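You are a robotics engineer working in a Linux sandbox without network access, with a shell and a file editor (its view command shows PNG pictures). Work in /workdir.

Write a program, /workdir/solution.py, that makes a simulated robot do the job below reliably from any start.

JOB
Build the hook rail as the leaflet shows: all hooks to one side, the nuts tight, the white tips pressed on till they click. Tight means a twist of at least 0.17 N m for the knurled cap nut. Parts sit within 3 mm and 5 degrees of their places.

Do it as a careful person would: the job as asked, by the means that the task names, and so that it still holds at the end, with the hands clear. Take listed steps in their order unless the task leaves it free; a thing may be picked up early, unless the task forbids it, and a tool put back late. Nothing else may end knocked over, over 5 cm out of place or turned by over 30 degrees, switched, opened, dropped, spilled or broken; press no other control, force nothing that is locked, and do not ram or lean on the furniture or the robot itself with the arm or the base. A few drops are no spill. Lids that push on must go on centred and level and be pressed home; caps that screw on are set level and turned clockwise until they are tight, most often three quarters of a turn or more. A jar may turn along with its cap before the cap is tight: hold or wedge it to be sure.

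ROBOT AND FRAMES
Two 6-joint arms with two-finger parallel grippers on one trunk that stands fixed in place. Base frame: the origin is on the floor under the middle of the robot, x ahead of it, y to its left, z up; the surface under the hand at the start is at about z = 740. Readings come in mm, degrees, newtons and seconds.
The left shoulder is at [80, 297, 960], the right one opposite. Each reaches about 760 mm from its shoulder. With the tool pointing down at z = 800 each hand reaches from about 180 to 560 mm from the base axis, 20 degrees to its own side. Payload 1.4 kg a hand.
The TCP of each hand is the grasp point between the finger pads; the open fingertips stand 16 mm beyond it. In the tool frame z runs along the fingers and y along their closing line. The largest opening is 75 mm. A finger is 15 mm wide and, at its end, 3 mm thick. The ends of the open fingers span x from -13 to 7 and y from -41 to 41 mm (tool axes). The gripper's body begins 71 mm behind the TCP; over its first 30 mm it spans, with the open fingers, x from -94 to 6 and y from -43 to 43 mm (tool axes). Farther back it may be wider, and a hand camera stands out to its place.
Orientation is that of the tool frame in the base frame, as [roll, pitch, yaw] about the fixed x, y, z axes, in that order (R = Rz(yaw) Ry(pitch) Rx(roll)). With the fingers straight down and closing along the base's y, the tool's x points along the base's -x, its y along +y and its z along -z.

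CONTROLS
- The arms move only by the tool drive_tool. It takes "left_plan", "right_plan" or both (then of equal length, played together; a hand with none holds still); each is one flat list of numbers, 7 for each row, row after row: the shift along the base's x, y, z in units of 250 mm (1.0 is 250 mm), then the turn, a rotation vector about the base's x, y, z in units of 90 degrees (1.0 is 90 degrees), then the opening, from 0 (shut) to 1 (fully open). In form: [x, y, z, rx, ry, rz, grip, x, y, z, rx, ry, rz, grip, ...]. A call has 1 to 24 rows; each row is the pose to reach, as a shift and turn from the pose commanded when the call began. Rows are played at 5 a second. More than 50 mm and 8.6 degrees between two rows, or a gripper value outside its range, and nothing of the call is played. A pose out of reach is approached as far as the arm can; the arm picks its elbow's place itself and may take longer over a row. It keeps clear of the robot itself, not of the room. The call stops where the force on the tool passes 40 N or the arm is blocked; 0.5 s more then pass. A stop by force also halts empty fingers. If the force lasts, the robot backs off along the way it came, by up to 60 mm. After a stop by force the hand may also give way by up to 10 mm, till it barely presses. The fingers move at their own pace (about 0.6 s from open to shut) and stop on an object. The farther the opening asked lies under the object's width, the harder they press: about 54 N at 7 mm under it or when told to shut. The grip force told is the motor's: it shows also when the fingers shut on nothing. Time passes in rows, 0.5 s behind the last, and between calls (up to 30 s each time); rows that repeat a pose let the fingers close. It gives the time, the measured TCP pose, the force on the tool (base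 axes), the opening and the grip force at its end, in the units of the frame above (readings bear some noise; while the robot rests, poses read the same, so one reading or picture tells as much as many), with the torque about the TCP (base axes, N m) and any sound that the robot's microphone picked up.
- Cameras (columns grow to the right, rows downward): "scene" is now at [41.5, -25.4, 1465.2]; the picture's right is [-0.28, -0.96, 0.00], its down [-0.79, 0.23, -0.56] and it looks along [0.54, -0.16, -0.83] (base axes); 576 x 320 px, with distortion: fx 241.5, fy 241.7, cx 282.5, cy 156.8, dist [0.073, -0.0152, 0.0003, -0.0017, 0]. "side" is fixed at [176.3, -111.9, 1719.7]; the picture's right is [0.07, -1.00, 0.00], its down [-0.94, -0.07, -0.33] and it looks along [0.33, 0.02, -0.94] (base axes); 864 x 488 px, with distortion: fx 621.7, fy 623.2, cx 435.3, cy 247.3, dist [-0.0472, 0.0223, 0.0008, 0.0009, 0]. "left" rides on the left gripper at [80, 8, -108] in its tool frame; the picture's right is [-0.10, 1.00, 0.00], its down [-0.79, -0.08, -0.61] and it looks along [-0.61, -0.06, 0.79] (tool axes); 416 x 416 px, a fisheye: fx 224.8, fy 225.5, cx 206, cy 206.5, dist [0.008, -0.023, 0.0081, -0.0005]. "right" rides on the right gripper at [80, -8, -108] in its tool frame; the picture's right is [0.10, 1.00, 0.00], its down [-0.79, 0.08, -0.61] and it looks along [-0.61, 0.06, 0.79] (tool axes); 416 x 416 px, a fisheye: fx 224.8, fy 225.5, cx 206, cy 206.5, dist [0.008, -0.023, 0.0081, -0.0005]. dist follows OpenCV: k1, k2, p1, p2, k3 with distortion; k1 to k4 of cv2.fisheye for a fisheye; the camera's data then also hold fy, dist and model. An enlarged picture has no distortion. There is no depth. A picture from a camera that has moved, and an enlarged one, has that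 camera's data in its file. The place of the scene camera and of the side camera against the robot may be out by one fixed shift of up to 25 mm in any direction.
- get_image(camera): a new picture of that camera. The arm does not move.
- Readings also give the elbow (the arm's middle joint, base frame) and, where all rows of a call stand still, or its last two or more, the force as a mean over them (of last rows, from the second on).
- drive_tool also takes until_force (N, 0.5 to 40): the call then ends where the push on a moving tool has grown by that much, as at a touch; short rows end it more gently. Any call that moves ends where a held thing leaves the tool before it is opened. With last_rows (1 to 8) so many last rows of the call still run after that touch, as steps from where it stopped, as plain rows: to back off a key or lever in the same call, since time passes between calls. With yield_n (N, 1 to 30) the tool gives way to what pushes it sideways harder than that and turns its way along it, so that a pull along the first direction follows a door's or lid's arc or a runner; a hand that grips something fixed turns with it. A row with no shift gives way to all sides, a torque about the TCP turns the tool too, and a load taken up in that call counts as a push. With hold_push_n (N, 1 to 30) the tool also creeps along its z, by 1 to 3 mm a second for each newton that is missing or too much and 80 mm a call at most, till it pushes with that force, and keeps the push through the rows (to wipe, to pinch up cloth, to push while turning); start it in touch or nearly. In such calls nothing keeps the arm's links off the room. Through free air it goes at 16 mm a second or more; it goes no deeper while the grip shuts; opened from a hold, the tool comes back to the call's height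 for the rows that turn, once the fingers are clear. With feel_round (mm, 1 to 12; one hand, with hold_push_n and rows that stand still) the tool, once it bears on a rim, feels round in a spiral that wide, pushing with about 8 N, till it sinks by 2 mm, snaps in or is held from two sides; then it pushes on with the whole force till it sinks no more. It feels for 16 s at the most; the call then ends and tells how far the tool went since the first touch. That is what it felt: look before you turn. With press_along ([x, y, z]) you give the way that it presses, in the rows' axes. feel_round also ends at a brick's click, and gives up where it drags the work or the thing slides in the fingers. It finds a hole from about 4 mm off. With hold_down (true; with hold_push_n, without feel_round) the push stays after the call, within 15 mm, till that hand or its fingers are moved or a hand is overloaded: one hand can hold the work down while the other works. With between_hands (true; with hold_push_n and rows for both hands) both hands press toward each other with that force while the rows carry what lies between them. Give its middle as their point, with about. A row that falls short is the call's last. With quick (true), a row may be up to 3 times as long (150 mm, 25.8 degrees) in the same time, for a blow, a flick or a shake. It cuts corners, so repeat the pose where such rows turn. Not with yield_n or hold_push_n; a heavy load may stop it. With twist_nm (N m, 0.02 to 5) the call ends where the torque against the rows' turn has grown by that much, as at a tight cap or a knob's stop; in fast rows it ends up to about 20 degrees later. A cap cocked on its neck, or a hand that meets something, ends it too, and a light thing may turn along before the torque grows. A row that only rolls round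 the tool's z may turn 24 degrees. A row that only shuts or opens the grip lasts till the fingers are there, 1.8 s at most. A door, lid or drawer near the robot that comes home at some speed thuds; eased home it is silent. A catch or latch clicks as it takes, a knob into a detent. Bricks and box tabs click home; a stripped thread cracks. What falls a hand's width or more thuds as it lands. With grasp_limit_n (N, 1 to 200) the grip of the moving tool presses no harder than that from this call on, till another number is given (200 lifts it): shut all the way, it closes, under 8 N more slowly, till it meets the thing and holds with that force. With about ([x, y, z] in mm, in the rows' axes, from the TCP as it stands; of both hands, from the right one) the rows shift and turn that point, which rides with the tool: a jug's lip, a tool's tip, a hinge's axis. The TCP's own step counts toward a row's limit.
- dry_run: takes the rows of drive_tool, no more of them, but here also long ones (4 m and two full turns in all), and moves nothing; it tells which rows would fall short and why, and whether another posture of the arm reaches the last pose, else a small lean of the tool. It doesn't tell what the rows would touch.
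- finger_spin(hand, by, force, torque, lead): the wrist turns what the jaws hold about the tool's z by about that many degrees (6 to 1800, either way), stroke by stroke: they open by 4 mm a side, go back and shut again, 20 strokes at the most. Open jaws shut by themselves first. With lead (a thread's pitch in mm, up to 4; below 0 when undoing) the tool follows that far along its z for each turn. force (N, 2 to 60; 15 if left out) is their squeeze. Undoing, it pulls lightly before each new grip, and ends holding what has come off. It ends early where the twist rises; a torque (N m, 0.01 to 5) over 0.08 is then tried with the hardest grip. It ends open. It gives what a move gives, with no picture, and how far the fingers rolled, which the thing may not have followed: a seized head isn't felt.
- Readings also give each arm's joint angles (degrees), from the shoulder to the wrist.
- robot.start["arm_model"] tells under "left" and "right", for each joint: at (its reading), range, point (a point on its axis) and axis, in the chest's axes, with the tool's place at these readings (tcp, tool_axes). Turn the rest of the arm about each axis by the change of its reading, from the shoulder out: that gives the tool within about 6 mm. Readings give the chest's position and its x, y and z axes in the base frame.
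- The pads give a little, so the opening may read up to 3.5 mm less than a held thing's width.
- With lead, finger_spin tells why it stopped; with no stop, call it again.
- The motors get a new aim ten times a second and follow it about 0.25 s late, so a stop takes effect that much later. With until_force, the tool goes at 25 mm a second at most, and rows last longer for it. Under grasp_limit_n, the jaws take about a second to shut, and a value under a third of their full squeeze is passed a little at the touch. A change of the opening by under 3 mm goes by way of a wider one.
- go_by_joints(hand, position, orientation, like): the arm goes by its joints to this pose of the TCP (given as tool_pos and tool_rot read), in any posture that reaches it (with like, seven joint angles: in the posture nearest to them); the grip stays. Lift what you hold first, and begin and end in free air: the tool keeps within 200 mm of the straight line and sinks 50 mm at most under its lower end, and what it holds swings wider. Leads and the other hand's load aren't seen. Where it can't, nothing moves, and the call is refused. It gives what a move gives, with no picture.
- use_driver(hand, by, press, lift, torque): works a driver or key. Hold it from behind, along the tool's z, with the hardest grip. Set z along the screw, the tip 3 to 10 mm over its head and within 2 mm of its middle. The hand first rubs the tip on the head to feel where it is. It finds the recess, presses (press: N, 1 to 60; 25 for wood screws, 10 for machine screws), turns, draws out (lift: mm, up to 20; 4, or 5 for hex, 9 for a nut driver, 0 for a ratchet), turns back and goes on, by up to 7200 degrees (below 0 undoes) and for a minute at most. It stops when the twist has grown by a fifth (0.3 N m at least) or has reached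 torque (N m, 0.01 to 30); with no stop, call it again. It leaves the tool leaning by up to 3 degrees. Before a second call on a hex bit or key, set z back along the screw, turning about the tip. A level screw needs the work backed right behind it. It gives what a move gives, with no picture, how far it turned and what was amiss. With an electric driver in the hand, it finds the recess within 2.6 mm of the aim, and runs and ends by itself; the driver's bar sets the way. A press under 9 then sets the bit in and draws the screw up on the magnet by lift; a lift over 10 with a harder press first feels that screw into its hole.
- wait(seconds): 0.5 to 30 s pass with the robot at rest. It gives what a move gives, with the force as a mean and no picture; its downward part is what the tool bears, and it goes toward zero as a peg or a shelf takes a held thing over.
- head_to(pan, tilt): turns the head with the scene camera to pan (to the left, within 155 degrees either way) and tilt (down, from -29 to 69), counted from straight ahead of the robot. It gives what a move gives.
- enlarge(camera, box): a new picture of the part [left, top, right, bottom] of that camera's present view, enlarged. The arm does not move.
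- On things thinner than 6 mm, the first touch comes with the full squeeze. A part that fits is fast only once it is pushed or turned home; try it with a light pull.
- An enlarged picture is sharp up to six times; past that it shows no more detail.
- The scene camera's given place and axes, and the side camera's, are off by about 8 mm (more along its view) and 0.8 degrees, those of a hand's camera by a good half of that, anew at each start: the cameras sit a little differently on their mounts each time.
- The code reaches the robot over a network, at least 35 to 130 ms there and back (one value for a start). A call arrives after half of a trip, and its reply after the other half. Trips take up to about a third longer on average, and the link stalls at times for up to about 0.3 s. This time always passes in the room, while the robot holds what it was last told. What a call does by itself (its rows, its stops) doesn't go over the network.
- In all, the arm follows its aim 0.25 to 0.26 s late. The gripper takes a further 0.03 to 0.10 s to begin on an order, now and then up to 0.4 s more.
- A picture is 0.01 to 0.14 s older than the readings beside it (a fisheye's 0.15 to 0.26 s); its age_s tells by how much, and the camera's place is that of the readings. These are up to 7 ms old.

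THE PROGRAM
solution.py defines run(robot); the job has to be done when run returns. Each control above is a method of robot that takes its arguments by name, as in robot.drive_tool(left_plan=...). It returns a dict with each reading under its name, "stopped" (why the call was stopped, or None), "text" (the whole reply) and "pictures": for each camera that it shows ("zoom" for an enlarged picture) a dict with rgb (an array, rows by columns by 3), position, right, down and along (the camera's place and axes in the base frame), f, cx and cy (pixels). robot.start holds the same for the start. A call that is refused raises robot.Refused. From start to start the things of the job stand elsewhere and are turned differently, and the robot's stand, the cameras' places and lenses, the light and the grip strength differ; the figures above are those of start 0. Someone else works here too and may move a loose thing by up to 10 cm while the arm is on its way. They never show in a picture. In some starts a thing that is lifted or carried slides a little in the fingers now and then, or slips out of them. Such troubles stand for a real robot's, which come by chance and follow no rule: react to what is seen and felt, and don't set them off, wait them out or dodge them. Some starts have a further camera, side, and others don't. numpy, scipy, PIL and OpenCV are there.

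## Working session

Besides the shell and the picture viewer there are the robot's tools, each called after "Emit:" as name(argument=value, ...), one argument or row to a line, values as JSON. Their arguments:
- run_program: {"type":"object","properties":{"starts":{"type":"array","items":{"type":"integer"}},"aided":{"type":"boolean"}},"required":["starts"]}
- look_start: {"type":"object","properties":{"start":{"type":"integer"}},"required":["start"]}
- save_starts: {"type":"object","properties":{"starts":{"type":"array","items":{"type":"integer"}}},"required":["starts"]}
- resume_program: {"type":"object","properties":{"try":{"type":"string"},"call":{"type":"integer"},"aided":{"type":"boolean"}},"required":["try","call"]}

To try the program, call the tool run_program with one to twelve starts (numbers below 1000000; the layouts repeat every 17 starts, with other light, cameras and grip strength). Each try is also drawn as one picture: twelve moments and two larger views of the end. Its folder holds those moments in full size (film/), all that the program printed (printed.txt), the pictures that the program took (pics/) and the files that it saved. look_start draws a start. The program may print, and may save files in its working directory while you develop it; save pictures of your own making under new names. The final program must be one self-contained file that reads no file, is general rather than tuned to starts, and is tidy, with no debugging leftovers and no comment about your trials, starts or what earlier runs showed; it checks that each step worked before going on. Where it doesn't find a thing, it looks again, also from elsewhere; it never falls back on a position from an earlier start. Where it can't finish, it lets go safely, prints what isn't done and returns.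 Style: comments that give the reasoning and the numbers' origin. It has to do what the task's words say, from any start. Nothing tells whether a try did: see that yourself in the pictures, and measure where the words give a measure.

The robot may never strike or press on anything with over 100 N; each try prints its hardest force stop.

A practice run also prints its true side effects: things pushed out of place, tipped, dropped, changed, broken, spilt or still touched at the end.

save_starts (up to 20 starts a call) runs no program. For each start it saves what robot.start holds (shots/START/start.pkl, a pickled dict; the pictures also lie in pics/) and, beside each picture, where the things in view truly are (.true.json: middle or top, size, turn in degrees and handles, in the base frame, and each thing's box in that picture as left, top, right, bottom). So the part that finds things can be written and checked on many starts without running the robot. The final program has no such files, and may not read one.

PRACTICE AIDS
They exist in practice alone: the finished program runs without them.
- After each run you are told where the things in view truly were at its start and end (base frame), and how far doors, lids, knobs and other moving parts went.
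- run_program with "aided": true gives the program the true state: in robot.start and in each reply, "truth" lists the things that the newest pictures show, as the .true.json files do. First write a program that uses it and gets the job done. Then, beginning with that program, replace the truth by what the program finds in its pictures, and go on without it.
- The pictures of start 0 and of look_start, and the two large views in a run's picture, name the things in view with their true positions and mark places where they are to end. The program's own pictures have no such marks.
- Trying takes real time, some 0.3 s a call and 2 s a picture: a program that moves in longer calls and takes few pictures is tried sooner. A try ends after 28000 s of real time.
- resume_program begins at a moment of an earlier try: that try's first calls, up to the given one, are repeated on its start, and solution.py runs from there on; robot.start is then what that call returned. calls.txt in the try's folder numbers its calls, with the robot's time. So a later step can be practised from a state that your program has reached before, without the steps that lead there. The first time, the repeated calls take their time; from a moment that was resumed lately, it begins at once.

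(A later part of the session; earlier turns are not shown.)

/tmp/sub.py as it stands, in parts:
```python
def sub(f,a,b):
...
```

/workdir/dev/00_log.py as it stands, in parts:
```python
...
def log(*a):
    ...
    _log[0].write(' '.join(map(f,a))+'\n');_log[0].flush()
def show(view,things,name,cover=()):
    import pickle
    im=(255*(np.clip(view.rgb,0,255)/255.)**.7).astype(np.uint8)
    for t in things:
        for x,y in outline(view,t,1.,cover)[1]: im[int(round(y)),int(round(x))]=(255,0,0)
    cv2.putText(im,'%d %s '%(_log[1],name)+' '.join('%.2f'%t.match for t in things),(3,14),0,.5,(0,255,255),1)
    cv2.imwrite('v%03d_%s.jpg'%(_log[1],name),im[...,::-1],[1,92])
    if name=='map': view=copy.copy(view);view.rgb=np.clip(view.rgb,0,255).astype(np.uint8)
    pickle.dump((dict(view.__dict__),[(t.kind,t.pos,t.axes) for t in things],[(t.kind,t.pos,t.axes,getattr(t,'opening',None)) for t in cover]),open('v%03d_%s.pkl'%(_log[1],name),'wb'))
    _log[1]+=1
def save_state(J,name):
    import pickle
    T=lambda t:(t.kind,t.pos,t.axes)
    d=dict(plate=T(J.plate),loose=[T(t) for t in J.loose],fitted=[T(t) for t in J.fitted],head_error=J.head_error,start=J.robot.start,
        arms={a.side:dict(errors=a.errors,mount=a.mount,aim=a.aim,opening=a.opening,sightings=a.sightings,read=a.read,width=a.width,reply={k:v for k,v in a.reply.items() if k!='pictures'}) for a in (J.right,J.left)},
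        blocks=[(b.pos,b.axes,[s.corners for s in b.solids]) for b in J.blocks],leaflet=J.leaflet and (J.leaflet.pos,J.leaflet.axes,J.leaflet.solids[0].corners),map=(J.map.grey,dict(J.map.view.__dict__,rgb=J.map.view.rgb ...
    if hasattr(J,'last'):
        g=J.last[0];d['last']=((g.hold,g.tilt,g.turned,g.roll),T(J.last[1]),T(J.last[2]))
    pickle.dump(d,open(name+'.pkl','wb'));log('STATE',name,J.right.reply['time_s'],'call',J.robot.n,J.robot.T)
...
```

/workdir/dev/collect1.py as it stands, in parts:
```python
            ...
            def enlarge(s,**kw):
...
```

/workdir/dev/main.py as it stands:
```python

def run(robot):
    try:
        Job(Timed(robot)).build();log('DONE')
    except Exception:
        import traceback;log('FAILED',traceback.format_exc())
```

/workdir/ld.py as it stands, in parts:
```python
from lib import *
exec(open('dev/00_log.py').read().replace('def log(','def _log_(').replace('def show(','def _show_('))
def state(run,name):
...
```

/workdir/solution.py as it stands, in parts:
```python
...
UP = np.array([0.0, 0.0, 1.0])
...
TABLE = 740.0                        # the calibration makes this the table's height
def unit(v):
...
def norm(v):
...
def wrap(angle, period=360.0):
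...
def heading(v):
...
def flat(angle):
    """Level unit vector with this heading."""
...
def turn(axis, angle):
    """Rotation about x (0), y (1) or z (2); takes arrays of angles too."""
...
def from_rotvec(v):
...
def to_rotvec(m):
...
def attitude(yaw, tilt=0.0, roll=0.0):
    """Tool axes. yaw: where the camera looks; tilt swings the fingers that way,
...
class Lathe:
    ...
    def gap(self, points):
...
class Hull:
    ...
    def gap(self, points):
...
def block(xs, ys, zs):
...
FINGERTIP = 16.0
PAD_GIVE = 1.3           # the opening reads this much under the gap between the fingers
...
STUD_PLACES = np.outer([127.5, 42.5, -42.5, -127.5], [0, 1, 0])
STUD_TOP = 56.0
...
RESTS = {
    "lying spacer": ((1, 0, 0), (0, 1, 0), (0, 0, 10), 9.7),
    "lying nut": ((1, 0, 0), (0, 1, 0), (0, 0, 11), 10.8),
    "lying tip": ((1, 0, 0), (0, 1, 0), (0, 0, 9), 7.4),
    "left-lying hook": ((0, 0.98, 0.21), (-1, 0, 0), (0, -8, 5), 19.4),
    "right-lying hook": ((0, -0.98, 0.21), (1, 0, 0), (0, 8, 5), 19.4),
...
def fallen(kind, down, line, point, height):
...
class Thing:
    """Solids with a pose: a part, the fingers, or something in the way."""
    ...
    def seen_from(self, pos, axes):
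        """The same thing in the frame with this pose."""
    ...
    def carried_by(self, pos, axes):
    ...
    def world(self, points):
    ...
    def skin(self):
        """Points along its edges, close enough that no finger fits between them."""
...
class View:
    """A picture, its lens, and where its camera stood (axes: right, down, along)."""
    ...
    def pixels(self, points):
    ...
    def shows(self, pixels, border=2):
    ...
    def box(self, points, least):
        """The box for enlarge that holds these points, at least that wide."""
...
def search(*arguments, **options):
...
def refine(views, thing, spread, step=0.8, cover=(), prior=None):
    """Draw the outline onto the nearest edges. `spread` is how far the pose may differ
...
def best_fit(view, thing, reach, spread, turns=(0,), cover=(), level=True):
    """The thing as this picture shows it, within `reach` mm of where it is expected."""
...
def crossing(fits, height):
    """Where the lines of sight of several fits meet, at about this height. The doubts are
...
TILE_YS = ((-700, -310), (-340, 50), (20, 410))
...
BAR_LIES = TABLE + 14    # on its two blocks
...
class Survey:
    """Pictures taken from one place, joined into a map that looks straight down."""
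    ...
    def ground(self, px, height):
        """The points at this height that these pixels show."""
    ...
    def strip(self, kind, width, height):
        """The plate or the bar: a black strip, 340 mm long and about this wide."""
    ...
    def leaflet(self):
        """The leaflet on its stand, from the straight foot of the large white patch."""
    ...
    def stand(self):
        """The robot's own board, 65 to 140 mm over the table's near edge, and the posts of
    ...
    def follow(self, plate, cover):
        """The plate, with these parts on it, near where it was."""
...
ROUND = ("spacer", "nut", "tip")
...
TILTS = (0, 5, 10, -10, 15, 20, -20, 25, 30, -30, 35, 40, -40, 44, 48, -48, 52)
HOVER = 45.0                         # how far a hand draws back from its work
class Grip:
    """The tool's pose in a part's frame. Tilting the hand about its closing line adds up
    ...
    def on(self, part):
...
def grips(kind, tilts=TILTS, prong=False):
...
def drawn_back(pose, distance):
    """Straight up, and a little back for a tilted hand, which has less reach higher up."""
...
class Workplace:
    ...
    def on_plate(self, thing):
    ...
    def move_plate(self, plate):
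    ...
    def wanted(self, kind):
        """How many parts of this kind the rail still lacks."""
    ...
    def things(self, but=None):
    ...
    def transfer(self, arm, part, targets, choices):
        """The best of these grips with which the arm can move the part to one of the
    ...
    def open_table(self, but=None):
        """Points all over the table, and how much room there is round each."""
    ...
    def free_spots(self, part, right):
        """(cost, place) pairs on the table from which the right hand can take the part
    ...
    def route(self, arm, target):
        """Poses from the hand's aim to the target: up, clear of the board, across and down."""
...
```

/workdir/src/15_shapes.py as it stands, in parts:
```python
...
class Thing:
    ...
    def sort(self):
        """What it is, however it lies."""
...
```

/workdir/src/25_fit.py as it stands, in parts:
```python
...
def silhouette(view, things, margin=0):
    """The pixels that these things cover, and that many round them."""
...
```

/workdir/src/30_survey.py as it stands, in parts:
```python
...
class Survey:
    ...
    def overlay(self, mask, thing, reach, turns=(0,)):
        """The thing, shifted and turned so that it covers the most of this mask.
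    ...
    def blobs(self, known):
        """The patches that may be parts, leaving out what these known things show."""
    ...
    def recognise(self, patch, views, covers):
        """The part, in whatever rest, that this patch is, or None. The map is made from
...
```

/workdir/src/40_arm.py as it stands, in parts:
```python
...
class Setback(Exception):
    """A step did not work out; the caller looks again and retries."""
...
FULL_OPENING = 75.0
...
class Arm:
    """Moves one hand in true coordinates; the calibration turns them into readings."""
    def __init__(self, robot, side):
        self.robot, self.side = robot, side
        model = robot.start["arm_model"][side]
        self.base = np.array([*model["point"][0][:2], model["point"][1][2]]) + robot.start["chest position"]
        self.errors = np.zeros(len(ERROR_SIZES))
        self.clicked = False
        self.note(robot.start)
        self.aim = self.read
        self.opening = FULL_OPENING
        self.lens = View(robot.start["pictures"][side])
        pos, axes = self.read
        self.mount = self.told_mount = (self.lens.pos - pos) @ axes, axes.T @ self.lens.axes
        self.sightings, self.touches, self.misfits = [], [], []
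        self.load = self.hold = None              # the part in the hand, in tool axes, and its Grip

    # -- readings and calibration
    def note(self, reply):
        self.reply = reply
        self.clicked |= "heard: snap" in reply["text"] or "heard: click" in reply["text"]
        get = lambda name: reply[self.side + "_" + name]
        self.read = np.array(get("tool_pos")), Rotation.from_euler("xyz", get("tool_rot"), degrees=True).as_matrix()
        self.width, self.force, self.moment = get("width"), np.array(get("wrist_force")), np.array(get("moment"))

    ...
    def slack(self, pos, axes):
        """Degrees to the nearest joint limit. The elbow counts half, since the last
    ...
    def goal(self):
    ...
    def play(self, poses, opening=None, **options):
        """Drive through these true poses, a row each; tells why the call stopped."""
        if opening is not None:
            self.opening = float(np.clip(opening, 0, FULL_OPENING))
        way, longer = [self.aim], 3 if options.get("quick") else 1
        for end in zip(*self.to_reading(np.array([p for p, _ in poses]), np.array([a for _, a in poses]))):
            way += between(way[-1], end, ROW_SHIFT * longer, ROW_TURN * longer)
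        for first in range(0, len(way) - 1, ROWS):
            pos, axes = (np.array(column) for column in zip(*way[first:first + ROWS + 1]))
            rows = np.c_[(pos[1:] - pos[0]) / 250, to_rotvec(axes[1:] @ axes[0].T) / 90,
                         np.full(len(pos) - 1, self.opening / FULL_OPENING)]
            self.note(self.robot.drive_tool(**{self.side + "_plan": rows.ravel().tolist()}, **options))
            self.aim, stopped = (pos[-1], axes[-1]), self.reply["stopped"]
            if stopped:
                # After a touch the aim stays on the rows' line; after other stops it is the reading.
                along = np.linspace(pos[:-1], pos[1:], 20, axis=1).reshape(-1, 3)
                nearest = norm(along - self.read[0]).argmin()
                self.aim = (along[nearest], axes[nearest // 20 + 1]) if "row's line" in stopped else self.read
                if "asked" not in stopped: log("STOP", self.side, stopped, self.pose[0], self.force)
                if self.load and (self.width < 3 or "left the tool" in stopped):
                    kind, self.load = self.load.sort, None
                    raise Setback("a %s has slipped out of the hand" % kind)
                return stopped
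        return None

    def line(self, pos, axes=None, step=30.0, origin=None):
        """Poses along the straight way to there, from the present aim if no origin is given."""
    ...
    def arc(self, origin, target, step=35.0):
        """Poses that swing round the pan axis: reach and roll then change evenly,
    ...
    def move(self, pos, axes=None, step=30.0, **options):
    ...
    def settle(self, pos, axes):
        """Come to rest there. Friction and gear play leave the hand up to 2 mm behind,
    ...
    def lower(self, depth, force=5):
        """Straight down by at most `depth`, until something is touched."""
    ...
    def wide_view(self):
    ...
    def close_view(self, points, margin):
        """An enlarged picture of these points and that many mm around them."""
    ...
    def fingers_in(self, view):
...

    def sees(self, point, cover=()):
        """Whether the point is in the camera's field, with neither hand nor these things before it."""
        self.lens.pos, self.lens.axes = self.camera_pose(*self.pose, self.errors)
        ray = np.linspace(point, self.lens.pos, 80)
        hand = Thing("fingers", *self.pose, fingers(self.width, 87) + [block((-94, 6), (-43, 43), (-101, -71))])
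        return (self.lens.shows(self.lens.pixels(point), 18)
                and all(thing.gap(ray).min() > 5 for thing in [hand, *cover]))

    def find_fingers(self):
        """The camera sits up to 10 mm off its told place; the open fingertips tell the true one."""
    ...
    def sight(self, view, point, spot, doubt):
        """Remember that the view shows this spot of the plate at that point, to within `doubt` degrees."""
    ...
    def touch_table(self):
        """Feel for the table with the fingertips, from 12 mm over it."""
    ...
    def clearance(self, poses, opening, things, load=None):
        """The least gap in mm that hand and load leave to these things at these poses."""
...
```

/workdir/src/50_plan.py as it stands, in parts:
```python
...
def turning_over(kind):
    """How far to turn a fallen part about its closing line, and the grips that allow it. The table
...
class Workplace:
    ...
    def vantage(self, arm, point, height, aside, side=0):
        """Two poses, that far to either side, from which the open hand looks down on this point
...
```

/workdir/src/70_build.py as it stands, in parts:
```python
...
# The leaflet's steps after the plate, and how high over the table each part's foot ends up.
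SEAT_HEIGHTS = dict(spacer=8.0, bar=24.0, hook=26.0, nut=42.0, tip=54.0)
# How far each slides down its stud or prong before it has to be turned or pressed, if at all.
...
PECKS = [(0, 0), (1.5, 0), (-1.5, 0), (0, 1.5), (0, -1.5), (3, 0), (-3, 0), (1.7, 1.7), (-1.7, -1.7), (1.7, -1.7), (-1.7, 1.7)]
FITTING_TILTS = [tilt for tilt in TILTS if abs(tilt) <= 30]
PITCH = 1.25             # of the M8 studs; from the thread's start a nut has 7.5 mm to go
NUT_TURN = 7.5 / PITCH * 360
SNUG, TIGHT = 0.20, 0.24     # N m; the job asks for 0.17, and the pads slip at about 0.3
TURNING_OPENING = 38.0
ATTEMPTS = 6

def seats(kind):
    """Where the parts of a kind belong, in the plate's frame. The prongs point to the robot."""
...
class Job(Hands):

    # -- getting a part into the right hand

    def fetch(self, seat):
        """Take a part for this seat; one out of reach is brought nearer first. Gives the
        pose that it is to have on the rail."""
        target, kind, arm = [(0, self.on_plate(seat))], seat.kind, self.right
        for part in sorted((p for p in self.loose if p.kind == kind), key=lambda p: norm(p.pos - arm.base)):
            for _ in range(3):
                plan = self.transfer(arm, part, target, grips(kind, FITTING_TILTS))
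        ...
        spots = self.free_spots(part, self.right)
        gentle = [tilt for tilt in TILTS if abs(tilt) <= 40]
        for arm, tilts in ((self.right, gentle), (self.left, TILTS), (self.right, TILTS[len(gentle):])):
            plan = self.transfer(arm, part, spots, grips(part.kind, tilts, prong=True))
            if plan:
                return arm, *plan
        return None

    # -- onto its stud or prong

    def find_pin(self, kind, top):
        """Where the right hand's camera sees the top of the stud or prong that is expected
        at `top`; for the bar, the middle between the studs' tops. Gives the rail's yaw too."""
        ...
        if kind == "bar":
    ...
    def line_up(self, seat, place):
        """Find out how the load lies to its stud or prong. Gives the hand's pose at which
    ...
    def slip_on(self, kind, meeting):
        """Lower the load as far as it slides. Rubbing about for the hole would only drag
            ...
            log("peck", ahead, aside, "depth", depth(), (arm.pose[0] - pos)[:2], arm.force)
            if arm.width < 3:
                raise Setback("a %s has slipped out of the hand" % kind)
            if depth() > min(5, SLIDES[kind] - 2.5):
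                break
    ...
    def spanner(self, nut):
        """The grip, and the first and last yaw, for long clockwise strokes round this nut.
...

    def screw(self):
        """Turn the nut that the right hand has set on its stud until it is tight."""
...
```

```bash
cd /workdir && python3 - <<'EOF'
import pickle
d=pickle.load(open('runs/022_start21/spacer.pkl','rb'))
print(d['start'].keys()); print(d['start']['text'][-600:]); print(d['arms']['right']['reply']['text'])
EOF
grep -n "slip\|SETBACK" runs/022_start2[0357]/log.txt | head -40; sed -n '/fetch bar/,/FAILED/p' runs/022_start25/log.txt | head -60
```

```text
dict_keys(['stopped', 'text', 'time_s', 'left_tool_pos', 'left_tool_rot', 'left_wrist_force', 'left_moment', 'left_width', 'left_finger_force', 'left_joint angles', 'left_elbow', 'right_tool_pos', 'right_tool_rot', 'right_wrist_force', 'right_moment', 'right_width', 'right_finger_force', 'right_joint angles', 'right_elbow', 'chest position', 'chest axes', 'head pan, tilt', 'pictures', 'arm_model'])
7, 0.0, -0.4]
left_moment: [-0.02, -0.02, -0.01]
left_width: 75.0
left_finger_force: 0.0
left_joint angles: [44.6, 18.1, 0.0, 89.0, 72.6, 89.7, 44.3]
left_elbow: [133.1, 228.0, 1211.2]
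right_tool_pos: [339.7, -320.2, 955.6]
right_tool_rot: [179.7, 0.4, -179.6]
right_wrist_force: [-0.8, 0.6, 0.5]
right_moment: [-0.02, 0.02, -0.01]
right_width: 75.0
right_finger_force: 0.1
right_joint angles: [-3.7, 11.3, 0.0, 97.7, 70.7, 89.7, -4.1]
right_elbow: [131.1, -304.9, 1219.0]
chest position: [0.1, 0.1, 960.0]
chest axes: [[1.0, 0.0, 0.0], [0.0, 1.0, 0.0], [0.0, 0.0, 1.0]]
head pan, tilt: [-37.7, 56.6]
time_s: 236.8
left_tool_pos: [82.9, 559.8, 1021.7]
left_tool_rot: [-180.0, 0.4, -94.8]
left_wrist_force: [-0.1, 0.5, -0.6]
left_moment: [0.0, -0.03, -0.01]
left_width: 75.0
left_finger_force: 0.0
left_joint angles: [-85.0, 7.4, 0.0, 87.2, 85.0, 90.0, 0.2]
left_elbow: [65.2, 354.2, 1222.1]
right_tool_pos: [450.3, -427.6, 812.9]
right_tool_rot: [179.9, 1.9, 164.0]
right_wrist_force: [3.2, -1.3, -0.8]
right_moment: [-0.01, -0.02, 0.03]
right_width: 33.8
right_finger_force: 0.0
right_joint angles: [-17.9, 46.1, 0.0, 78.1, 53.8, 89.9, -2.0]
right_elbow: [260.0, -365.1, 1143.0]
right joints allow a turn about the tool's z of: [120.0, -120.0]
chest position: [0.1, 0.1, 960.0]
chest axes: [[1.0, 0.0, 0.0], [0.0, 1.0, 0.0], [0.0, 0.0, 1.0]]
head pan, tilt: [-12.0, 60.0]
runs/022_start20/log.txt:23:SETBACK the right hand was stopped on its way 112.50
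runs/022_start20/log.txt:81:SETBACK the right hand was stopped on its way 284.40
runs/022_start20/log.txt:97:SETBACK no spacer is in sight and in reach 339.70
runs/022_start20/log.txt:100:SETBACK no spacer is in sight and in reach 348.70
runs/022_start20/log.txt:103:SETBACK no spacer is in sight and in reach 348.70
runs/022_start20/log.txt:106:SETBACK no spacer is in sight and in reach 348.70
runs/022_start20/log.txt:109:SETBACK no spacer is in sight and in reach 348.70
runs/022_start20/log.txt:112:SETBACK no spacer is in sight and in reach 348.70
runs/022_start23/log.txt:106:SETBACK a hook does not lie in the hand as it should 338.50
runs/022_start23/log.txt:114:SETBACK a hook is not where it was 367.60
runs/022_start23/log.txt:120:SETBACK a hook is not where it was 391.80
runs/022_start23/log.txt:126:SETBACK a hook is not where it was 414.90
runs/022_start23/log.txt:132:SETBACK a hook is not where it was 436.20
runs/022_start23/log.txt:138:SETBACK a hook is not where it was 460.60
runs/022_start25/log.txt:131:SETBACK a bar sticks on its way down 479.40
runs/022_start25/log.txt:137:    self.slip_on(kind, meeting)
runs/022_start25/log.txt:139:  File "solution.py", line 1494, in slip_on
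runs/022_start27/log.txt:44:SETBACK a spacer is not where it was 169.70
runs/022_start27/log.txt:94:SETBACK a hook is not where it was 316.50
runs/022_start27/log.txt:353:SETBACK no tip is in sight and in reach 1236.70
runs/022_start27/log.txt:356:SETBACK no tip is in sight and in reach 1240.90
runs/022_start27/log.txt:359:SETBACK no tip is in sight and in reach 1240.90
runs/022_start27/log.txt:362:SETBACK no tip is in sight and in reach 1240.90
runs/022_start27/log.txt:365:SETBACK no tip is in sight and in reach 1240.90
runs/022_start27/log.txt:368:SETBACK no tip is in sight and in reach 1240.90
== fetch bar 10 90 -4 [548.4 -72.2 754. ] 4.09 398.70
  settle [-0.7 -1.5 -2.8] [-0.   0.3 -0.1]
look bar [-2.7 -0.4 -0.8] [-2.7 -0.4 -0.8] -0.47 0.77
  settle [1.7 1.6 1.6] [ 0.3 -0.4  0.1]
look bar [-0.4  0.3 -0.8] [-0.4  0.3 -0.8] -0.05 0.86
shut 29.20 [0.9 0.4 2.8] [-0.3  0.1  2.3]
held 29.20 [ 0.4 -0.3 -0.9] [ 1.   0.7 -0.3] 0.76
  settle [0.5 0.2 1.1] [-0.  -0.1  0.1]
held 29.20 [ 0.2 -0.  -0.3] [ 0.1  0.2 -0.1] 0.76
pin [ 0.2 -1.8 -1.6] 0.65
  settle [ 0.3 -0.6  0.5] [-0.1 -0.2 -0.1]
peck 0 0 depth -3.26 [ 0.4 -0.1] [ 0.3 -0.4  1.3]
  settle [ 0.   0.3 -0.8] [ 0.2 -0.2  0.1]
peck 1.50 0 depth -3.24 [-0.1  1.5] [0.9 0.6 2.7]
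  settle [ 0.1  0.7 -0.8] [ 0.1 -0.1 -0. ]
peck -1.50 0 depth -3.50 [-0.4 -0.9] [3.4 1.1 2.1]
  settle [ 0.3 -0.1 -1.2] [ 0.1 -0.2  0.2]
peck 0 1.50 depth -3.69 [-1.3 -0.2] [0.  0.6 1.2]
  settle [-0.2  0.2 -1.9] [ 0.  -0.2 -0.2]
peck 0 -1.50 depth 19.88 [0.8 0.6] [ 1.6  0.  -0.5]
shake 20.46 [ 1.4 -0. ] [0.3 0.5 1.8]
shake 20.76 [1.1 0.5] [ 1.3 -0.2  2.1]
shake 20.48 [1.4 0.1] [-0.5  0.1  1.9]
shake 20.57 [1.2 0.3] [-0.6 -0.8  1.5]
shake 20.57 [1. 0.] [0.8 0.7 1.9]
shake 20.58 [1.  0.1] [-0.8 -1.3 -0.7]
SETBACK a bar sticks on its way down 479.40
FAILED Traceback (most recent call last):
```

```bash
cd /workdir && cat > /tmp/ed.py <<'EOF'
from sub import sub
f='src/40_arm.py'
sub(f,'''        self.clicked |= "heard: snap" in reply["text"] or "heard: click" in reply["text"]
''','''        self.clicked |= any(sound in reply["text"].partition("heard")[2] for sound in ("snap", "click"))
''')
sub(f,'''                if "asked" not in stopped: log("STOP", self.side, stopped, self.pose[0], self.force)
                if self.load and (self.width < 3 or "left the tool" in stopped):
                    kind, self.load = self.load.sort, None
                    raise Setback("a %s has slipped out of the hand" % kind)
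                return stopped
''','''                log_stop(self, stopped)
            if self.load and (self.width < 2 or stopped and "left the tool" in stopped):
                lost, self.load = self.load, None
                raise Setback("a %s has slipped out of the hand" % lost.sort)
            if stopped:
                return stopped
''')
f='dev/00_log.py'
sub(f,'def show(','''def log_stop(arm,stopped):
    if "asked" not in stopped: log("STOP", arm.side, stopped, arm.pose[0], arm.force)
def show(''')
sub(f,"loose=[T(t) for t in J.loose],","loose=[T(t) for t in J.loose],doubtful=[T(t) for t in J.doubtful],")
EOF
python3 /tmp/ed.py
cat > src/60_job.py <<'EOF'


# ---------------------------------------------------------------- knowing where things are

# Hand poses for the calibration: stud, yaw against the arm's own direction, tilt, and the
# TCP's height over the stud. They differ in each wrist joint, to tell the errors apart.
TEST_POSES = dict(right=[(2, 0, 0, 90), (3, 0, 0, 35), (3, 70, 5, 45), (2, -60, 5, 45), (1, 0, 30, 40),
                         (0, 0, 22, 35), (2, 0, -10, 40)],
                  left=[(0, 0, 15, 110), (0, 35, 25, 50), (0, -20, 35, 40)])
# Where the fingertips feel for the table: bearing and distance from the arm's base, and tilt.
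TOUCH_SPOTS = dict(right=[(45, 430, 0), (20, 230, 0), (-30, 400, 0), (-15, 570, 35)],
                   left=[(-15, 430, 0), (-35, 280, 0), (-5, 550, 35)])
STUD_SPOT = 50.0 * UP        # in the stud's bright thread, which is what a fit goes by
# Where a hand looks for a missing part, each picture showing 150 mm all round: first
# along the board, which hides that strip from the head, then all over the table.
SWEEP = [(x, y, TABLE) for x, ys in ((210, (-300, -80, -520, -740, 140, 360)), (420, (360, 140, -80, -300, -520, -740)),
                                     (630, (-650, -430, -210, 10, 230, 400))) for y in ys]
# The rest under the bar: two blocks and the batten between them.
BAR_REST = [block((-26, 26), (y - 8, y + 8), (-14, 0)) for y in (-85, 85)] + [block((-9, 9), (-85, 85), (-14, -9))]


class Eyes(Workplace):
    """Finds things with the head camera and the hands' cameras."""

    def __init__(self, robot):
        super().__init__()
        self.robot = robot
        self.right, self.left = Arm(robot, "right"), Arm(robot, "left")
        self.head_error = None
        self.sides = itertools.cycle((0, 0, 60, 0, -60))      # so that a second close look differs from the first

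    def travel(self, arm, target, opening=None):
        """Go there, with the other arm out of the way."""
        self.park(self.left if arm is self.right else self.right)
        if arm.play(self.route(arm, target), opening=opening):
            raise Setback("the %s hand was stopped on its way" % arm.side)

    def park(self, arm):
        """Out to its own side, clear of the other arm and of the head camera's view."""
        outward = 85.0 * np.sign(arm.base[1])
        target = arm.base * [1, 1, 0] + flat(outward) * 260 + UP * 1020, attitude(outward)
        if norm(arm.goal[0] - target[0]) > 60:
            if arm.play(self.route(arm, target) if self.plate else arm.arc(arm.goal, target)):
                raise Setback("the %s hand was stopped on its way" % arm.side)

    def head_map(self):
        self.park(self.left)
        self.park(self.right)
        self.robot.head_to(pan=-12 + next(self.sides) / 12, tilt=60)          # at the middle of the tiles
        lens = View(self.robot.get_image(camera="scene")["pictures"]["scene"])
        boxes = [lens.box(np.array([(x, y, z) for x in xs for y in ys for z in (TABLE, TABLE + 20)]), 96)
                 for xs in TILE_XS for ys in TILE_YS]
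        tiles = [View(self.robot.enlarge(camera="scene", box=box)["pictures"]["zoom"]) for box in boxes]
        if self.head_error is None:
            plate = Survey(tiles).strip("plate", 62, TABLE)
            if plate is None:
                raise Setback("the wall plate is not in sight")
            self.head_error = plate.pos[2] - TABLE
        for tile in tiles:
            tile.pos = tile.pos - UP * self.head_error
        return Survey(tiles)

    def survey(self):
        """Bring the list of things up to date with the head camera."""
        self.map, first = self.head_map(), self.plate is None
        level = lambda thing, height: thing.at(self.map.ground(self.map.view.pixels(thing.pos), height))
        if first:
            plate = self.map.strip("plate", 62, TABLE)
            if plate is None:
                raise Setback("the wall plate is not in sight")
            self.plate, self.stand = level(plate, TABLE), self.map.stand()
        else:
            found = self.map.follow(self.plate, self.fitted)
            log("follow", found.pos - self.plate.pos, found.yaw - self.plate.yaw, found.match)
            # The hand's own sightings are the more exact, unless the plate has been moved since.
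            if norm(found.world(STUD_PLACES) - self.plate.world(STUD_PLACES)).max() > 6:
                self.move_plate(found.at(np.r_[found.pos[:2], self.plate.pos[2]]))
        self.leaflet = self.map.leaflet() or self.leaflet
        self.forget(lambda part: part.kind == "bar")
        bar = self.wanted("bar") and self.map.strip("bar", 33, BAR_LIES)
        if bar:
            self.blocks = self.blocks or [Thing("rest", level(bar, BAR_LIES).pos, bar.axes, BAR_REST)]
            on_rest = self.blocks[0].gap(level(bar, BAR_LIES).pos) < 20
            self.loose.append(level(bar, BAR_LIES if on_rest else TABLE))
        # At first all parts stand upright; one that turns up later may have fallen.
        for guess in map(self.map.part, self.strangers(self.map)):
            (self.loose if first and guess.match > 0.45 else self.doubtful).append(guess)
        log("survey", self.right.reply["time_s"], " ".join("%s %.0f %.0f," % (p.kind, *p.pos[:2]) for p in sorted(self.loose, key=lambda p: p.kind)), "doubtful", " ".join("%s %.0f %.0f," % (p.kind, *p.pos[:2]) for p in self.doubtful), self.plate.pos)
        show(self.map.view, self.things(but=self.stand), "map")

    def forget(self, test):
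        self.loose = [part for part in self.loose if not test(part)]
        self.doubtful = [part for part in self.doubtful if not test(part)]

    def strangers(self, scene, cover=()):
        """The patches in this map that no known thing accounts for. Parts that have gone are forgotten."""
        parts = [part for part in self.loose + self.doubtful if part.kind != "bar"
                 and scene.view.shows(scene.view.pixels(part.skin)).all()]
        known = [thing for thing in self.things(but=self.stand) if thing not in parts] + list(cover)
        rest = scene.grey & ~silhouette(scene.view, known)
        for part in parts:
            # Pictures of different cameras disagree by up to 10 mm. What is hidden stays on the list.
            seen = scene.overlay(rest, part, 12)
            if max(seen.match, scene.overlay(scene.grey, part, 0).match) < 0.2:
                log("gone", part.kind, part.pos)
                self.forget(lambda other: other is part)
            else:
                known.append(seen)
        return scene.blobs(known)

    def viewpoint(self, point, height, aside):
        """An arm that can look at this point of the table, and its poses for that."""
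        side = next(self.sides)
        for arm in sorted((self.right, self.left), key=lambda arm: norm(point - arm.base) + 150 * (arm is self.left)):
            poses = self.vantage(arm, point, height, aside, side)
            if poses:
                return arm, poses
        return None, []

    def cover(self, arm, view, point, but=None):
        """What may hide something at that point in this view."""
        return [arm.fingers_in(view)] + [other for other in self.things(but) if other.kind not in ("plate", "stand")
                                         and other.gap(np.array([point, view.pos])).min() < 120]

    def examine(self, guess):
        """Have a close look at a doubtful thing, and put what lies there on the list of parts."""
        point = guess.skin.mean(0) * [1, 1, 0] + TABLE * UP
        arm, poses = self.viewpoint(point, 60, 25)
        views = []
        for pose in poses:
            self.travel(arm, pose, opening=FULL_OPENING)
            arm.settle(*pose)
            views.append(arm.close_view(point + 10 * UP, 55))
        self.forget(lambda part: part is guess)
        log("== examine", guess.kind, point, arm and arm.side, self.right.reply["time_s"])
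        if not views:
            return
        scene = Survey(views[:1], point[:2] - 130, point[:2] + 130)
        self.forget(lambda part: part in self.doubtful and norm((part.skin.mean(0) - point)[:2]) < 25)
        for _ in range(3):               # parts that touch make one patch
            near = [patch for patch in self.strangers(scene, [arm.fingers_in(views[0])])
                    if norm((scene.ground(patch, TABLE + 10) - point)[:, :2]).min() < 25]
            covers = [[thing for thing in self.cover(arm, view, point) if thing not in self.doubtful] for view in views]
            part = near and scene.recognise(max(near, key=len), views, covers)
            log("  found", len(near), part and part.kind, part and part.pos, part and part.yaw)
            show(views[0], [part] if part else [], "id")
            show(views[1], [part] if part else [], "id")
            if not part:
                break
            self.forget(lambda other: other.kind != "bar" and part.gap(other.skin).min() < -2)
            self.loose.append(part)

    def take_stock(self, sort):
        """Clear up all doubts, and look about until a part of this sort is known."""
        def found():
            while self.doubtful:
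                self.examine(self.doubtful[0])
            return any(part.sort == sort for part in self.loose)

        if found():
            return
        # From afar, a nut that mirrors a lamp passes for a tip.
        for tip in [part for part in self.loose if part.kind == "tip" and sort == "nut"]:
            self.examine(tip)
            if found():
                return
        self.survey()
        for point in np.array(SWEEP):
            if found():
                return
            arm, poses = self.viewpoint(point, 130, 0)
            if poses and sort != "bar":
                self.travel(arm, poses[0], opening=FULL_OPENING)
                arm.settle(*poses[0])
                view = arm.wide_view()
                scene = Survey([view], point[:2] - 170, point[:2] + 170)
                self.doubtful += map(scene.part, self.strangers(scene, [arm.fingers_in(view)]))
                log("== sweep", point, arm.side, [(p.kind, p.pos.round()) for p in self.doubtful])
                show(scene.view, self.things(but=self.stand), "map")
        if not found():
            raise Setback("no %s is to be found" % sort)

    def look(self, arm, thing, reach, spread, turns=(0,), but=None, level=True, cover=()):
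        """Find the thing in an enlarged picture, within `reach` mm of where it is expected."""
        view = arm.close_view(thing.skin, reach + 4)
        cover = [*cover, *self.cover(arm, view, thing.pos, but)]
        found = best_fit(view, thing, reach, spread, turns, cover, level)
        show(view, [found], thing.kind, cover)
        return found

    def sight_part(self, arm, part, reach, spread, turns=0, **options):
        """Like look, for any part; the bar is too long for one picture."""
        if part.kind == "bar":
            return self.look_along(arm, part, reach, spread + [1.0], **options)
        if part.kind in ROUND:
            return self.look(arm, part, reach, spread + [0], **options)
        return self.look(arm, part, reach, spread + [3], range(-turns, turns + 1, 2), **options)

    def look_along(self, arm, bar, reach, spread, but=None, level=True):
        """Find the bar from pictures of each hole in sight."""
        spots = [spot for spot in bar.world(STUD_PLACES + 6 * UP) if arm.sees(spot)]
        if not spots:
            return bar.at(bar.pos)
        spots.sort(key=lambda spot: norm(spot - arm.lens.pos))
        views = [arm.close_view(spot, reach + 20) for spot in spots]
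        cover = [arm.fingers_in(views[0])]
        rough = search(views[0], bar, reach, grain=0.5, cover=cover, level=level)
        # The nearest picture places one hole; the others turn the bar about that hole:
        # on the table about the upright, in the hand about the closing line.
        pivot = rough.pos + spots[0] - bar.pos
        swings = from_rotvec(np.outer(np.arange(-6, 6.1, 0.5), UP / 2 if level else bar.axes[:, 0]))
        trials = [rough.at(pivot + swing @ (rough.pos - pivot), swing @ rough.axes) for swing in swings]
        if len(views) > 1:
            rough = max(trials, key=lambda trial: sum(search(view, trial, 0.8, cover=cover, level=False).match
                                                      for view in views[1:]))
        found = refine(views, refine(views, rough, spread, cover=cover), spread, cover=cover, prior=bar)
        found.view = views[0]
        for view in views:
            show(view, [found], bar.kind, cover)
        return found

    def calibrate(self, arm):
        """Look at the studs from several sides, and work out from that where the hand truly is.
        The right hand also improves on the plate's place; the left goes by that."""
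        play = 2.4 if arm is self.right else 0.15
        surveyed, arm.sightings, arm.touches = self.plate, [], []
        arm.errors = np.r_[np.zeros(6), self.right.errors[6:9] * (arm is self.left), np.zeros(6)]
        # The black fingertips show best against bare wood, which there is beside the plate.
        for bearing in (-25, -50, 0, 25):
            pose = arm.base * [1, 1, 0] + flat(bearing) * 280 + UP * (TABLE + 170), attitude(bearing)
            self.travel(arm, pose, opening=FULL_OPENING)
            if arm.find_fingers():
                break
        else:
            raise Setback("the %s camera does not show its fingers" % arm.side)
        for index, yaw, tilt, height in TEST_POSES[arm.side]:
            pos = self.plate.world(STUD_PLACES[index]) + UP * (STUD_TOP + height)
            outward = unit((pos - arm.base) * [1, 1, 0])
            axes = attitude(heading(outward) + yaw, tilt)
            poses = [(pos - mm * outward, axes) for mm in range(0 if arm.sightings else 60, 300, 10)]
            pose = next((pose for pose in poses if arm.slack(*pose) > 12
                         and arm.clearance([pose], FULL_OPENING, self.things()) > 15), None)
            if pose is None:
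                continue
            self.travel(arm, pose, opening=FULL_OPENING)
            arm.settle(*pose)
            if not arm.sightings:
                # The studs are all alike, so first the plate's ends have to tell which is which.
                view = arm.wide_view()
                rough = search(view, self.plate, 70, range(-6, 7, 2), grain=1.5, step=3, cover=[arm.fingers_in(view)])
                show(view, [rough], "plate")
                for spot in STUD_PLACES[[0, 3]] + STUD_SPOT:
                    arm.sight(view, rough.world(spot), spot, 1.5)
                self.move_plate(arm.calibrate(surveyed, play))
            for place in STUD_PLACES:
                stud = Thing("stud", self.plate.world(place))
                if arm.sees(stud.world(STUD_SPOT)):
                    found = self.look(arm, stud, 14, [3, 3, 1, 2, 2, 0])
                    if found.match > 0.35:
                        arm.sight(found.view, found.world(STUD_SPOT), place + STUD_SPOT, 0.12)
            self.move_plate(arm.calibrate(surveyed, play))
        log("cal", arm.side, arm.misfits)
        # Sightings that agree miss by under 4 times their doubt.
        if np.sum(np.less(arm.misfits[2:], 4)) < max(len(arm.misfits) / 2 - 1, len(TEST_POSES[arm.side])):
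            raise Setback("the %s hand's looks at the studs disagree" % arm.side)
        # The studs stand in one line and leave open how the table leans about it.
        points, room = self.open_table()
        for bearing, reach, tilt in TOUCH_SPOTS[arm.side]:
            costs = norm((points - arm.base - flat(bearing) * reach)[:, :2]) + 5 * np.maximum(50 - room, 0)
            for point in points[np.argsort(costs)[:30]]:
                pose = point + UP * (FINGERTIP + 12), attitude(heading(point - arm.base), tilt)
                if (arm.slack(*drawn_back(pose, 30)) > 5
                        and arm.clearance([(pose[0] - 12 * UP, pose[1])], 10, self.things()) > 20):
                    self.travel(arm, pose, opening=10)
                    arm.touch_table()
                    break
        self.move_plate(arm.calibrate(surveyed, play))
        log("cal", arm.errors, self.plate.pos, arm.misfits)
EOF
cat > src/65_hands.py <<'EOF'


# ---------------------------------------------------------------- taking up and setting down

TRAIL = 1.3                  # how far over its aim a hand ends that comes down
FITTING_TILTS = [tilt for tilt in TILTS if abs(tilt) <= 30]
# The least share of a part's outline that shows when it is there. Edges drown in
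# chrome's reflections, and most in those of an upturned hook's saddle.
LEAST_MATCH = {"spacer": 0.4, "tip": 0.55, "upturned hook": 0.2}


def holding(load, place):
    """The hand's pose that brings its load to this place."""
    axes = place.axes @ load.axes.T
    return place.pos - axes @ load.pos, axes


class Hands(Eyes):
    """Takes parts up, and moves them to where the right hand can use them."""

    def take(self, arm, grip, part, known):
        """Pick up the part, which is on the list as `known`."""
        self.loose.remove(known)
        self.doubtful.append(known)              # where it stays if this goes wrong
        # Two looks from 45 mm apart tell how far away it is.
        pos, axes = drawn_back(grip.on(part), HOVER)
        sides = [(pos + mm * unit(axes[:, 1] * [1, 1, 0]), axes) for mm in (45, -45, 30, -30, 0)]
        first = next((pose for pose in sides if arm.slack(*pose) > 3 and arm.clearance(
            [pose, ((pos + pose[0]) / 2, axes)], grip.opening, self.things()) > 10), sides[-1])
        self.travel(arm, first, opening=grip.opening)
        fits, height = [], part.pos[2]
        for reach, play, turns in ((18, 3, 10), (5, 2, 2)):
            if fits:
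                arm.move(*drawn_back(grip.on(part), HOVER))
            arm.settle(*(drawn_back(grip.on(part), 24) if fits else first))
            fits.append(self.sight_part(arm, part, reach, [play, play, 1.5, 0, 0], turns, but=known))
            log("look", part.kind, fits[-1].pos - part.pos, wrap(fits[-1].yaw - part.yaw), fits[-1].match)
            if fits[-1].match < LEAST_MATCH.get(part.kind, 0.3):
                raise Setback("a %s is not where it was" % part.kind)
            part = fits[-1] if part.kind == "bar" else crossing(fits, height)
        self.let_down_by.append(grip)            # until it has proved to hold
        pos, axes = grip.on(part)
        above = pos + 12 * UP, axes
        if arm.play(arm.line(*above, 6.0) + arm.line(pos - TRAIL * UP, axes, 4.0, above), until_force=12):
            if arm.pose[0][2] > pos[2] + 3.5:
                raise Setback("the fingers met something beside a %s" % part.kind)
            arm.move(arm.goal[0] + 2.5 * UP)
        arm.grip(0)
        log("shut", arm.width, arm.force, arm.pose[0] - pos)
        if abs(arm.width + PAD_GIVE - grip.width) > 2.6:
            raise Setback("the fingers missed a %s" % part.kind)
        load = part.seen_from(*arm.pose)
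        load.pos[1] -= load.world(grip.pinch)[1]             # the pads centre it between them
        arm.load, arm.hold, arm.source = load.at(load.pos, grip.axes.T), grip, part
        self.doubtful.remove(known)
        arm.play(arm.line(*above, 5.0) + arm.line(*drawn_back((pos, axes), HOVER), 15.0, above))
        self.check_load(arm)
        self.let_down_by.pop()

    def check_load(self, arm):
        """Look how the load lies in the hand now; it may have slid."""
        load = arm.load
        found = self.sight_part(arm, load.carried_by(*arm.pose), 6, [1, 1, 1, 2, 2], 16, level=False)
        new = found.seen_from(*found.view.tool)
        log("held", arm.width, new.pos - load.pos, to_rotvec(new.axes @ load.axes.T), found.match)
        if found.match < min(LEAST_MATCH.get(load.kind, 0.3), 0.3):
            raise Setback("a %s does not lie in the hand as it should" % load.kind)
        arm.load = new
        return found

    def release(self, arm, opening):
        arm.load = None
        arm.grip(opening)
        pos, axes = arm.goal
        arm.play(arm.line(pos + 22 * UP, step=8.0) + [drawn_back((pos, axes), HOVER)])

    def set_down(self, arm, spot):
        """Put the load on the table. One that leans there is left to tip over onto its foot."""
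        self.travel(arm, drawn_back(holding(arm.load, spot), HOVER))
        self.check_load(arm)
        pos, axes = holding(arm.load, spot)
        arm.move(pos + 8 * UP, axes, step=15.0)
        touched = arm.lower(18)
        part = arm.load.carried_by(*arm.pose)
        log("set down", bool(touched), part.pos - spot.pos)
        if spot.axes[2, 2] > 0.99 and abs(part.pos[2] - spot.pos[2]) < 6 and touched:
            self.loose.append(part.at(np.r_[part.pos[:2], spot.pos[2]], turn(2, part.yaw)))
        else:
            self.doubtful.append(part)
        self.release(arm, arm.hold.opening)

    def put_back(self, arm):
        """Free the load from whatever it is on, and leave it where it was taken from."""
        for angle in (1.5, -1.5, 0):
            pos, axes = arm.goal
            height = TABLE + STUD_TOP + 35 - arm.load.carried_by(*arm.pose).skin[:, 2].min()
            if height < 0 or not arm.move(pos + height * UP, step=5.0, until_force=15):
                pos, axes = holding(arm.load, arm.source)
                if arm.slack(pos, axes) < 2:     # it has turned in the fingers
                    pos, axes = arm.hold.on(arm.source)
                self.travel(arm, drawn_back((pos, axes), HOVER))
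                arm.move(pos + 25 * UP, axes)
                arm.lower(35)
                break
            arm.move(arm.goal[0] - 2 * UP, turn(2, angle) @ axes)
        self.doubtful.append(arm.load.carried_by(*arm.pose))
        self.release(arm, arm.hold.opening)

    def relay(self, part):
        """An arm, a grip and the part's poses before and after, to move it to a good place
        for the right hand, and to tip it up if it has fallen; None if there is no way."""
        arms = sorted((self.right, self.left), key=lambda arm: norm(part.pos - arm.base) + 100 * (arm is self.left))
        ways = [turning_over(part.kind)] if part.kind in RESTS else []
        ways += [(np.eye(3), grips(part.kind, [tilt for tilt in TILTS if abs(tilt) <= most], True)) for most in (40, 48)]
        for lean, choices in ways:
            spots = self.free_spots(part, self.right, lean)
            for arm in arms:
                plan = self.transfer(arm, part, spots, choices)
                if plan:
                    return arm, *plan
        return None

    def next_move(self, place):
        """The part to move next for this place on the rail, the arm, the grip, and the part's
        poses before and after. If no part can go there at once, one is brought nearer or
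        stood up, or else a neighbour is cleared out of its way."""
        parts = sorted((part for part in self.loose if part.sort == place.kind),
                       key=lambda part: (part.kind in RESTS, norm(part.pos - self.right.base)))
        neighbours = [other for part in parts for other in sorted(self.loose, key=lambda other: part.gap(other.pos))
                      if other not in parts and part.gap(other.pos) < 50]
        for self.margin, movable in [(margin, parts) for margin in MARGINS] + [(MARGINS[1], neighbours)]:
            for part in parts:
                plan = part.kind == place.kind and self.transfer(self.right, part, [(0, place)], grips(part.kind, FITTING_TILTS))
                if plan:
                    return part, self.right, *plan
            for part in movable:
                plan = part.kind != "bar" and self.relay(part)
                if plan:
                    return part, *plan
        self.doubtful += parts
        self.loose = [part for part in self.loose if part not in parts]
        raise Setback("no %s is in reach" % place.kind)

    def fetch(self, seat):
        """Get a part for this seat into the right hand. Gives the pose that it is to have on the rail."""
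        for _ in range(8):
            self.take_stock(seat.kind)
            part, arm, grip, start, end = self.next_move(self.on_plate(seat))
            final = norm(end.pos - self.on_plate(seat).pos) < 1
            log("== fetch" if final else "== relay", part.kind, grip.tilt, grip.turned, grip.roll, grip.hold, arm.side, self.margin, part.pos, end.pos, end.yaw, arm.reply["time_s"])
            self.take(arm, grip, start, part)
            if final:
                return end
            self.set_down(arm, end)
        raise Setback("no %s comes to stand where the right hand can take it" % seat.kind)
EOF
cat > /tmp/ed.py <<'EOF'
from sub import sub
import re
sub('src/40_arm.py','''        self.load = self.hold = None              # the part in the hand, in tool axes, and its Grip
''','''        # The part in the hand (in tool axes), the Grip on it, and how it stood on the table.
        self.load = self.hold = self.source = None
''')
sub('src/40_arm.py','''    def sees(self, point, cover=()):
        """Whether the point is in the camera's field, with neither hand nor these things before it."""
''','''    def sees(self, point):
        """Whether the point is in the camera's field, and not behind the hand."""
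''')
sub('src/40_arm.py','''        return (self.lens.shows(self.lens.pixels(point), 18)
                and all(thing.gap(ray).min() > 5 for thing in [hand, *cover]))
''','''        return self.lens.shows(self.lens.pixels(point), 18) and hand.gap(ray).min() > 5
''')
f='src/70_build.py'
s=open(f).read()
a=s.index('    # -- getting a part into the right hand');b=s.index('    # -- onto its stud or prong')
s=s[:a]+s[b:]
s=s.replace('FITTING_TILTS = [tilt for tilt in TILTS if abs(tilt) <= 30]\n','').replace('tip=54.0','tip=56.0').replace('ATTEMPTS = 6','ATTEMPTS = 8')
s=s.replace('''            if arm.width < 3:
                raise Setback("a %s has slipped out of the hand" % kind)
''','')
a=s.index('    def screw(self):')
s=s[:a]+'''    def screw(self, nut):
        """Turn the nut, which sits loose on its stud, until it is tight."""
        arm, stops = self.right, 0
        grip, first, last = self.spanner(nut)
        if first - last < 30:
            raise Setback("there is no room to turn a nut")
        log("spanner", grip.tilt, first - last)
        yaw = lambda: (first + last) / 2 + wrap(heading(arm.pose[1][:, 1]) - 90 - (first + last) / 2)
        at = lambda yaw, sunk, tilt=grip.tilt: Grip("nut", tilt).on(nut.at(nut.pos - sunk * UP, turn(2, yaw)))
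        sunk = lambda turned: min(turned, NUT_TURN) / 360 * PITCH
        if arm.load:
            arm.load, tilt = None, arm.hold.tilt
        else:
            # Coming back after a setback, the hand has to find the nut again.
            tilt, down = grip.tilt, sunk(self.turned)
            self.travel(arm, drawn_back(at((first + last) / 2, down), 30), opening=TURNING_OPENING)
            arm.settle(*arm.goal)
            seat = min((part for part in self.fitted if part.kind == "nut"), key=lambda part: norm(part.pos - nut.pos))
            found = self.look(arm, seat.at(np.r_[seat.pos[:2], nut.pos[2] - down]), 10, [2, 2, 0.5, 0, 0, 0], but=seat)
            log("nut again", found.pos - seat.pos, found.match)
            nut = nut.at(found.pos + down * UP)
            if found.match < 0.3 or arm.move(*at((first + last) / 2, down), step=5.0, until_force=12):
                raise Setback("a nut is not on its stud")
        for _ in range(int((NUT_TURN + 500) / (first - last)) + 6):
            start = (first + last) / 2 + 10 if stops % 2 else first
            arm.grip(TURNING_OPENING)
            count = int(max(abs(start - yaw()) / 22, abs(grip.tilt - tilt) / 8)) + 2
            back = [at(y, sunk(self.turned), t) for y, t in np.linspace((yaw(), tilt), (start, grip.tilt), count)[1:]]
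            if arm.play(back + back[-1:], quick=True):
                raise Setback("the hand was stopped beside a nut")
            arm.grip(0)
            tilt = grip.tilt
            if abs(arm.width + PAD_GIVE - grip.width) > 3.2:
                raise Setback("the fingers missed a nut")
            if stops % 2:
                # A slow pull with a fresh grip proves it. Leaning on it keeps the plate from turning too.
                why = arm.play([at(start - a, sunk(self.turned) + 2.5) for a in np.arange(0, 23, 2.0)], twist_nm=TIGHT)
            else:
                quick = self.turned + start - last < NUT_TURN - 250
                angles = np.linspace(0, start - last, int((start - last - 1) / (17 if quick else 8.5)) + 2)[1:]
                why = arm.play([at(start - a, sunk(self.turned + a)) for a in angles], twist_nm=SNUG, quick=bool(quick))
            self.turned += start - yaw()
            log("stroke", round(self.turned), arm.width, arm.force, arm.moment[2], arm.pose[0][2] - at(0, sunk(self.turned))[0][2], why and why[14:60])
            resisted = bool(why and "torque" in why)
            if resisted and stops % 2 and self.turned > NUT_TURN - 400:
                return self.release(arm, TURNING_OPENING)
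            stops += resisted or stops % 2
        raise Setback("a nut does not get tight as it should")

    def press(self, meeting):
        """Push the tip home. It snaps at about 9 N, 9 mm down, and at 14 N the rail would
        begin to tip over its front edge; hence the small steps."""
        arm = self.right
        depth = lambda: meeting[0][2] - arm.pose[0][2]
        for _ in range(12):
            arm.move(arm.goal[0] - 1.5 * UP)
            log("press", depth(), arm.pose[0][2] - arm.goal[0][2], arm.force, arm.clicked)
            if arm.force[2] > (8 if arm.clicked else 15) or arm.clicked and depth() > 12:
                break
        arm.move(arm.pose[0])
        if not arm.clicked:
            raise Setback("a tip does not click")

    # -- the whole job

    def put_on(self, seat):
        """Bring a part to this seat. The hand keeps hold of a nut, to turn it."""
        arm, kind = self.right, seat.kind
        meeting = self.line_up(seat, self.fetch(seat))
        arm.clicked = False
        self.slip_on(kind, meeting)
        if kind == "tip":
            self.press(meeting)
        if kind != "nut":
            self.release(arm, arm.hold.opening)
        self.fitted.append(self.on_plate(seat))

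    def clear_hands(self):
        for arm in (self.right, self.left):
            if arm.load:
                self.put_back(arm)
            elif arm.goal[0][2] < TABLE + 100:
                self.release(arm, max(arm.width + 14, arm.opening))

    def persist(self, step, *arguments):
        """Do the step. After a setback, get the hands clear, look at the table anew and try again."""
        self.let_down_by = []
        for attempt in range(ATTEMPTS):
            try:
                if attempt:
                    self.clear_hands()
                    self.survey()
                return step(*arguments)
            except Setback as setback:
                log("SETBACK", setback, self.right.reply["time_s"])
                if attempt == ATTEMPTS - 1:
                    raise

    def build(self):
        self.persist(lambda: self.plate or self.survey())
        self.persist(self.calibrate, self.right)
        self.persist(self.calibrate, self.left)
        save_state(self, "cal")
        for kind in SEAT_HEIGHTS:
            for seat in seats(kind):
                self.persist(self.put_on, seat)
                if kind == "nut":
                    nut, self.turned = self.right.load.carried_by(*self.right.goal), 0.0
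                    self.persist(self.screw, nut)
            save_state(self, kind)
        self.park(self.right)
'''
open(f,'w').write(s)
EOF
python3 /tmp/ed.py; ./build.sh dev/00_log.py dev/main.py; python3 -m pyflakes solution.py 2>&1 | head
```

```text
python3.13: No module named pyflakes
```

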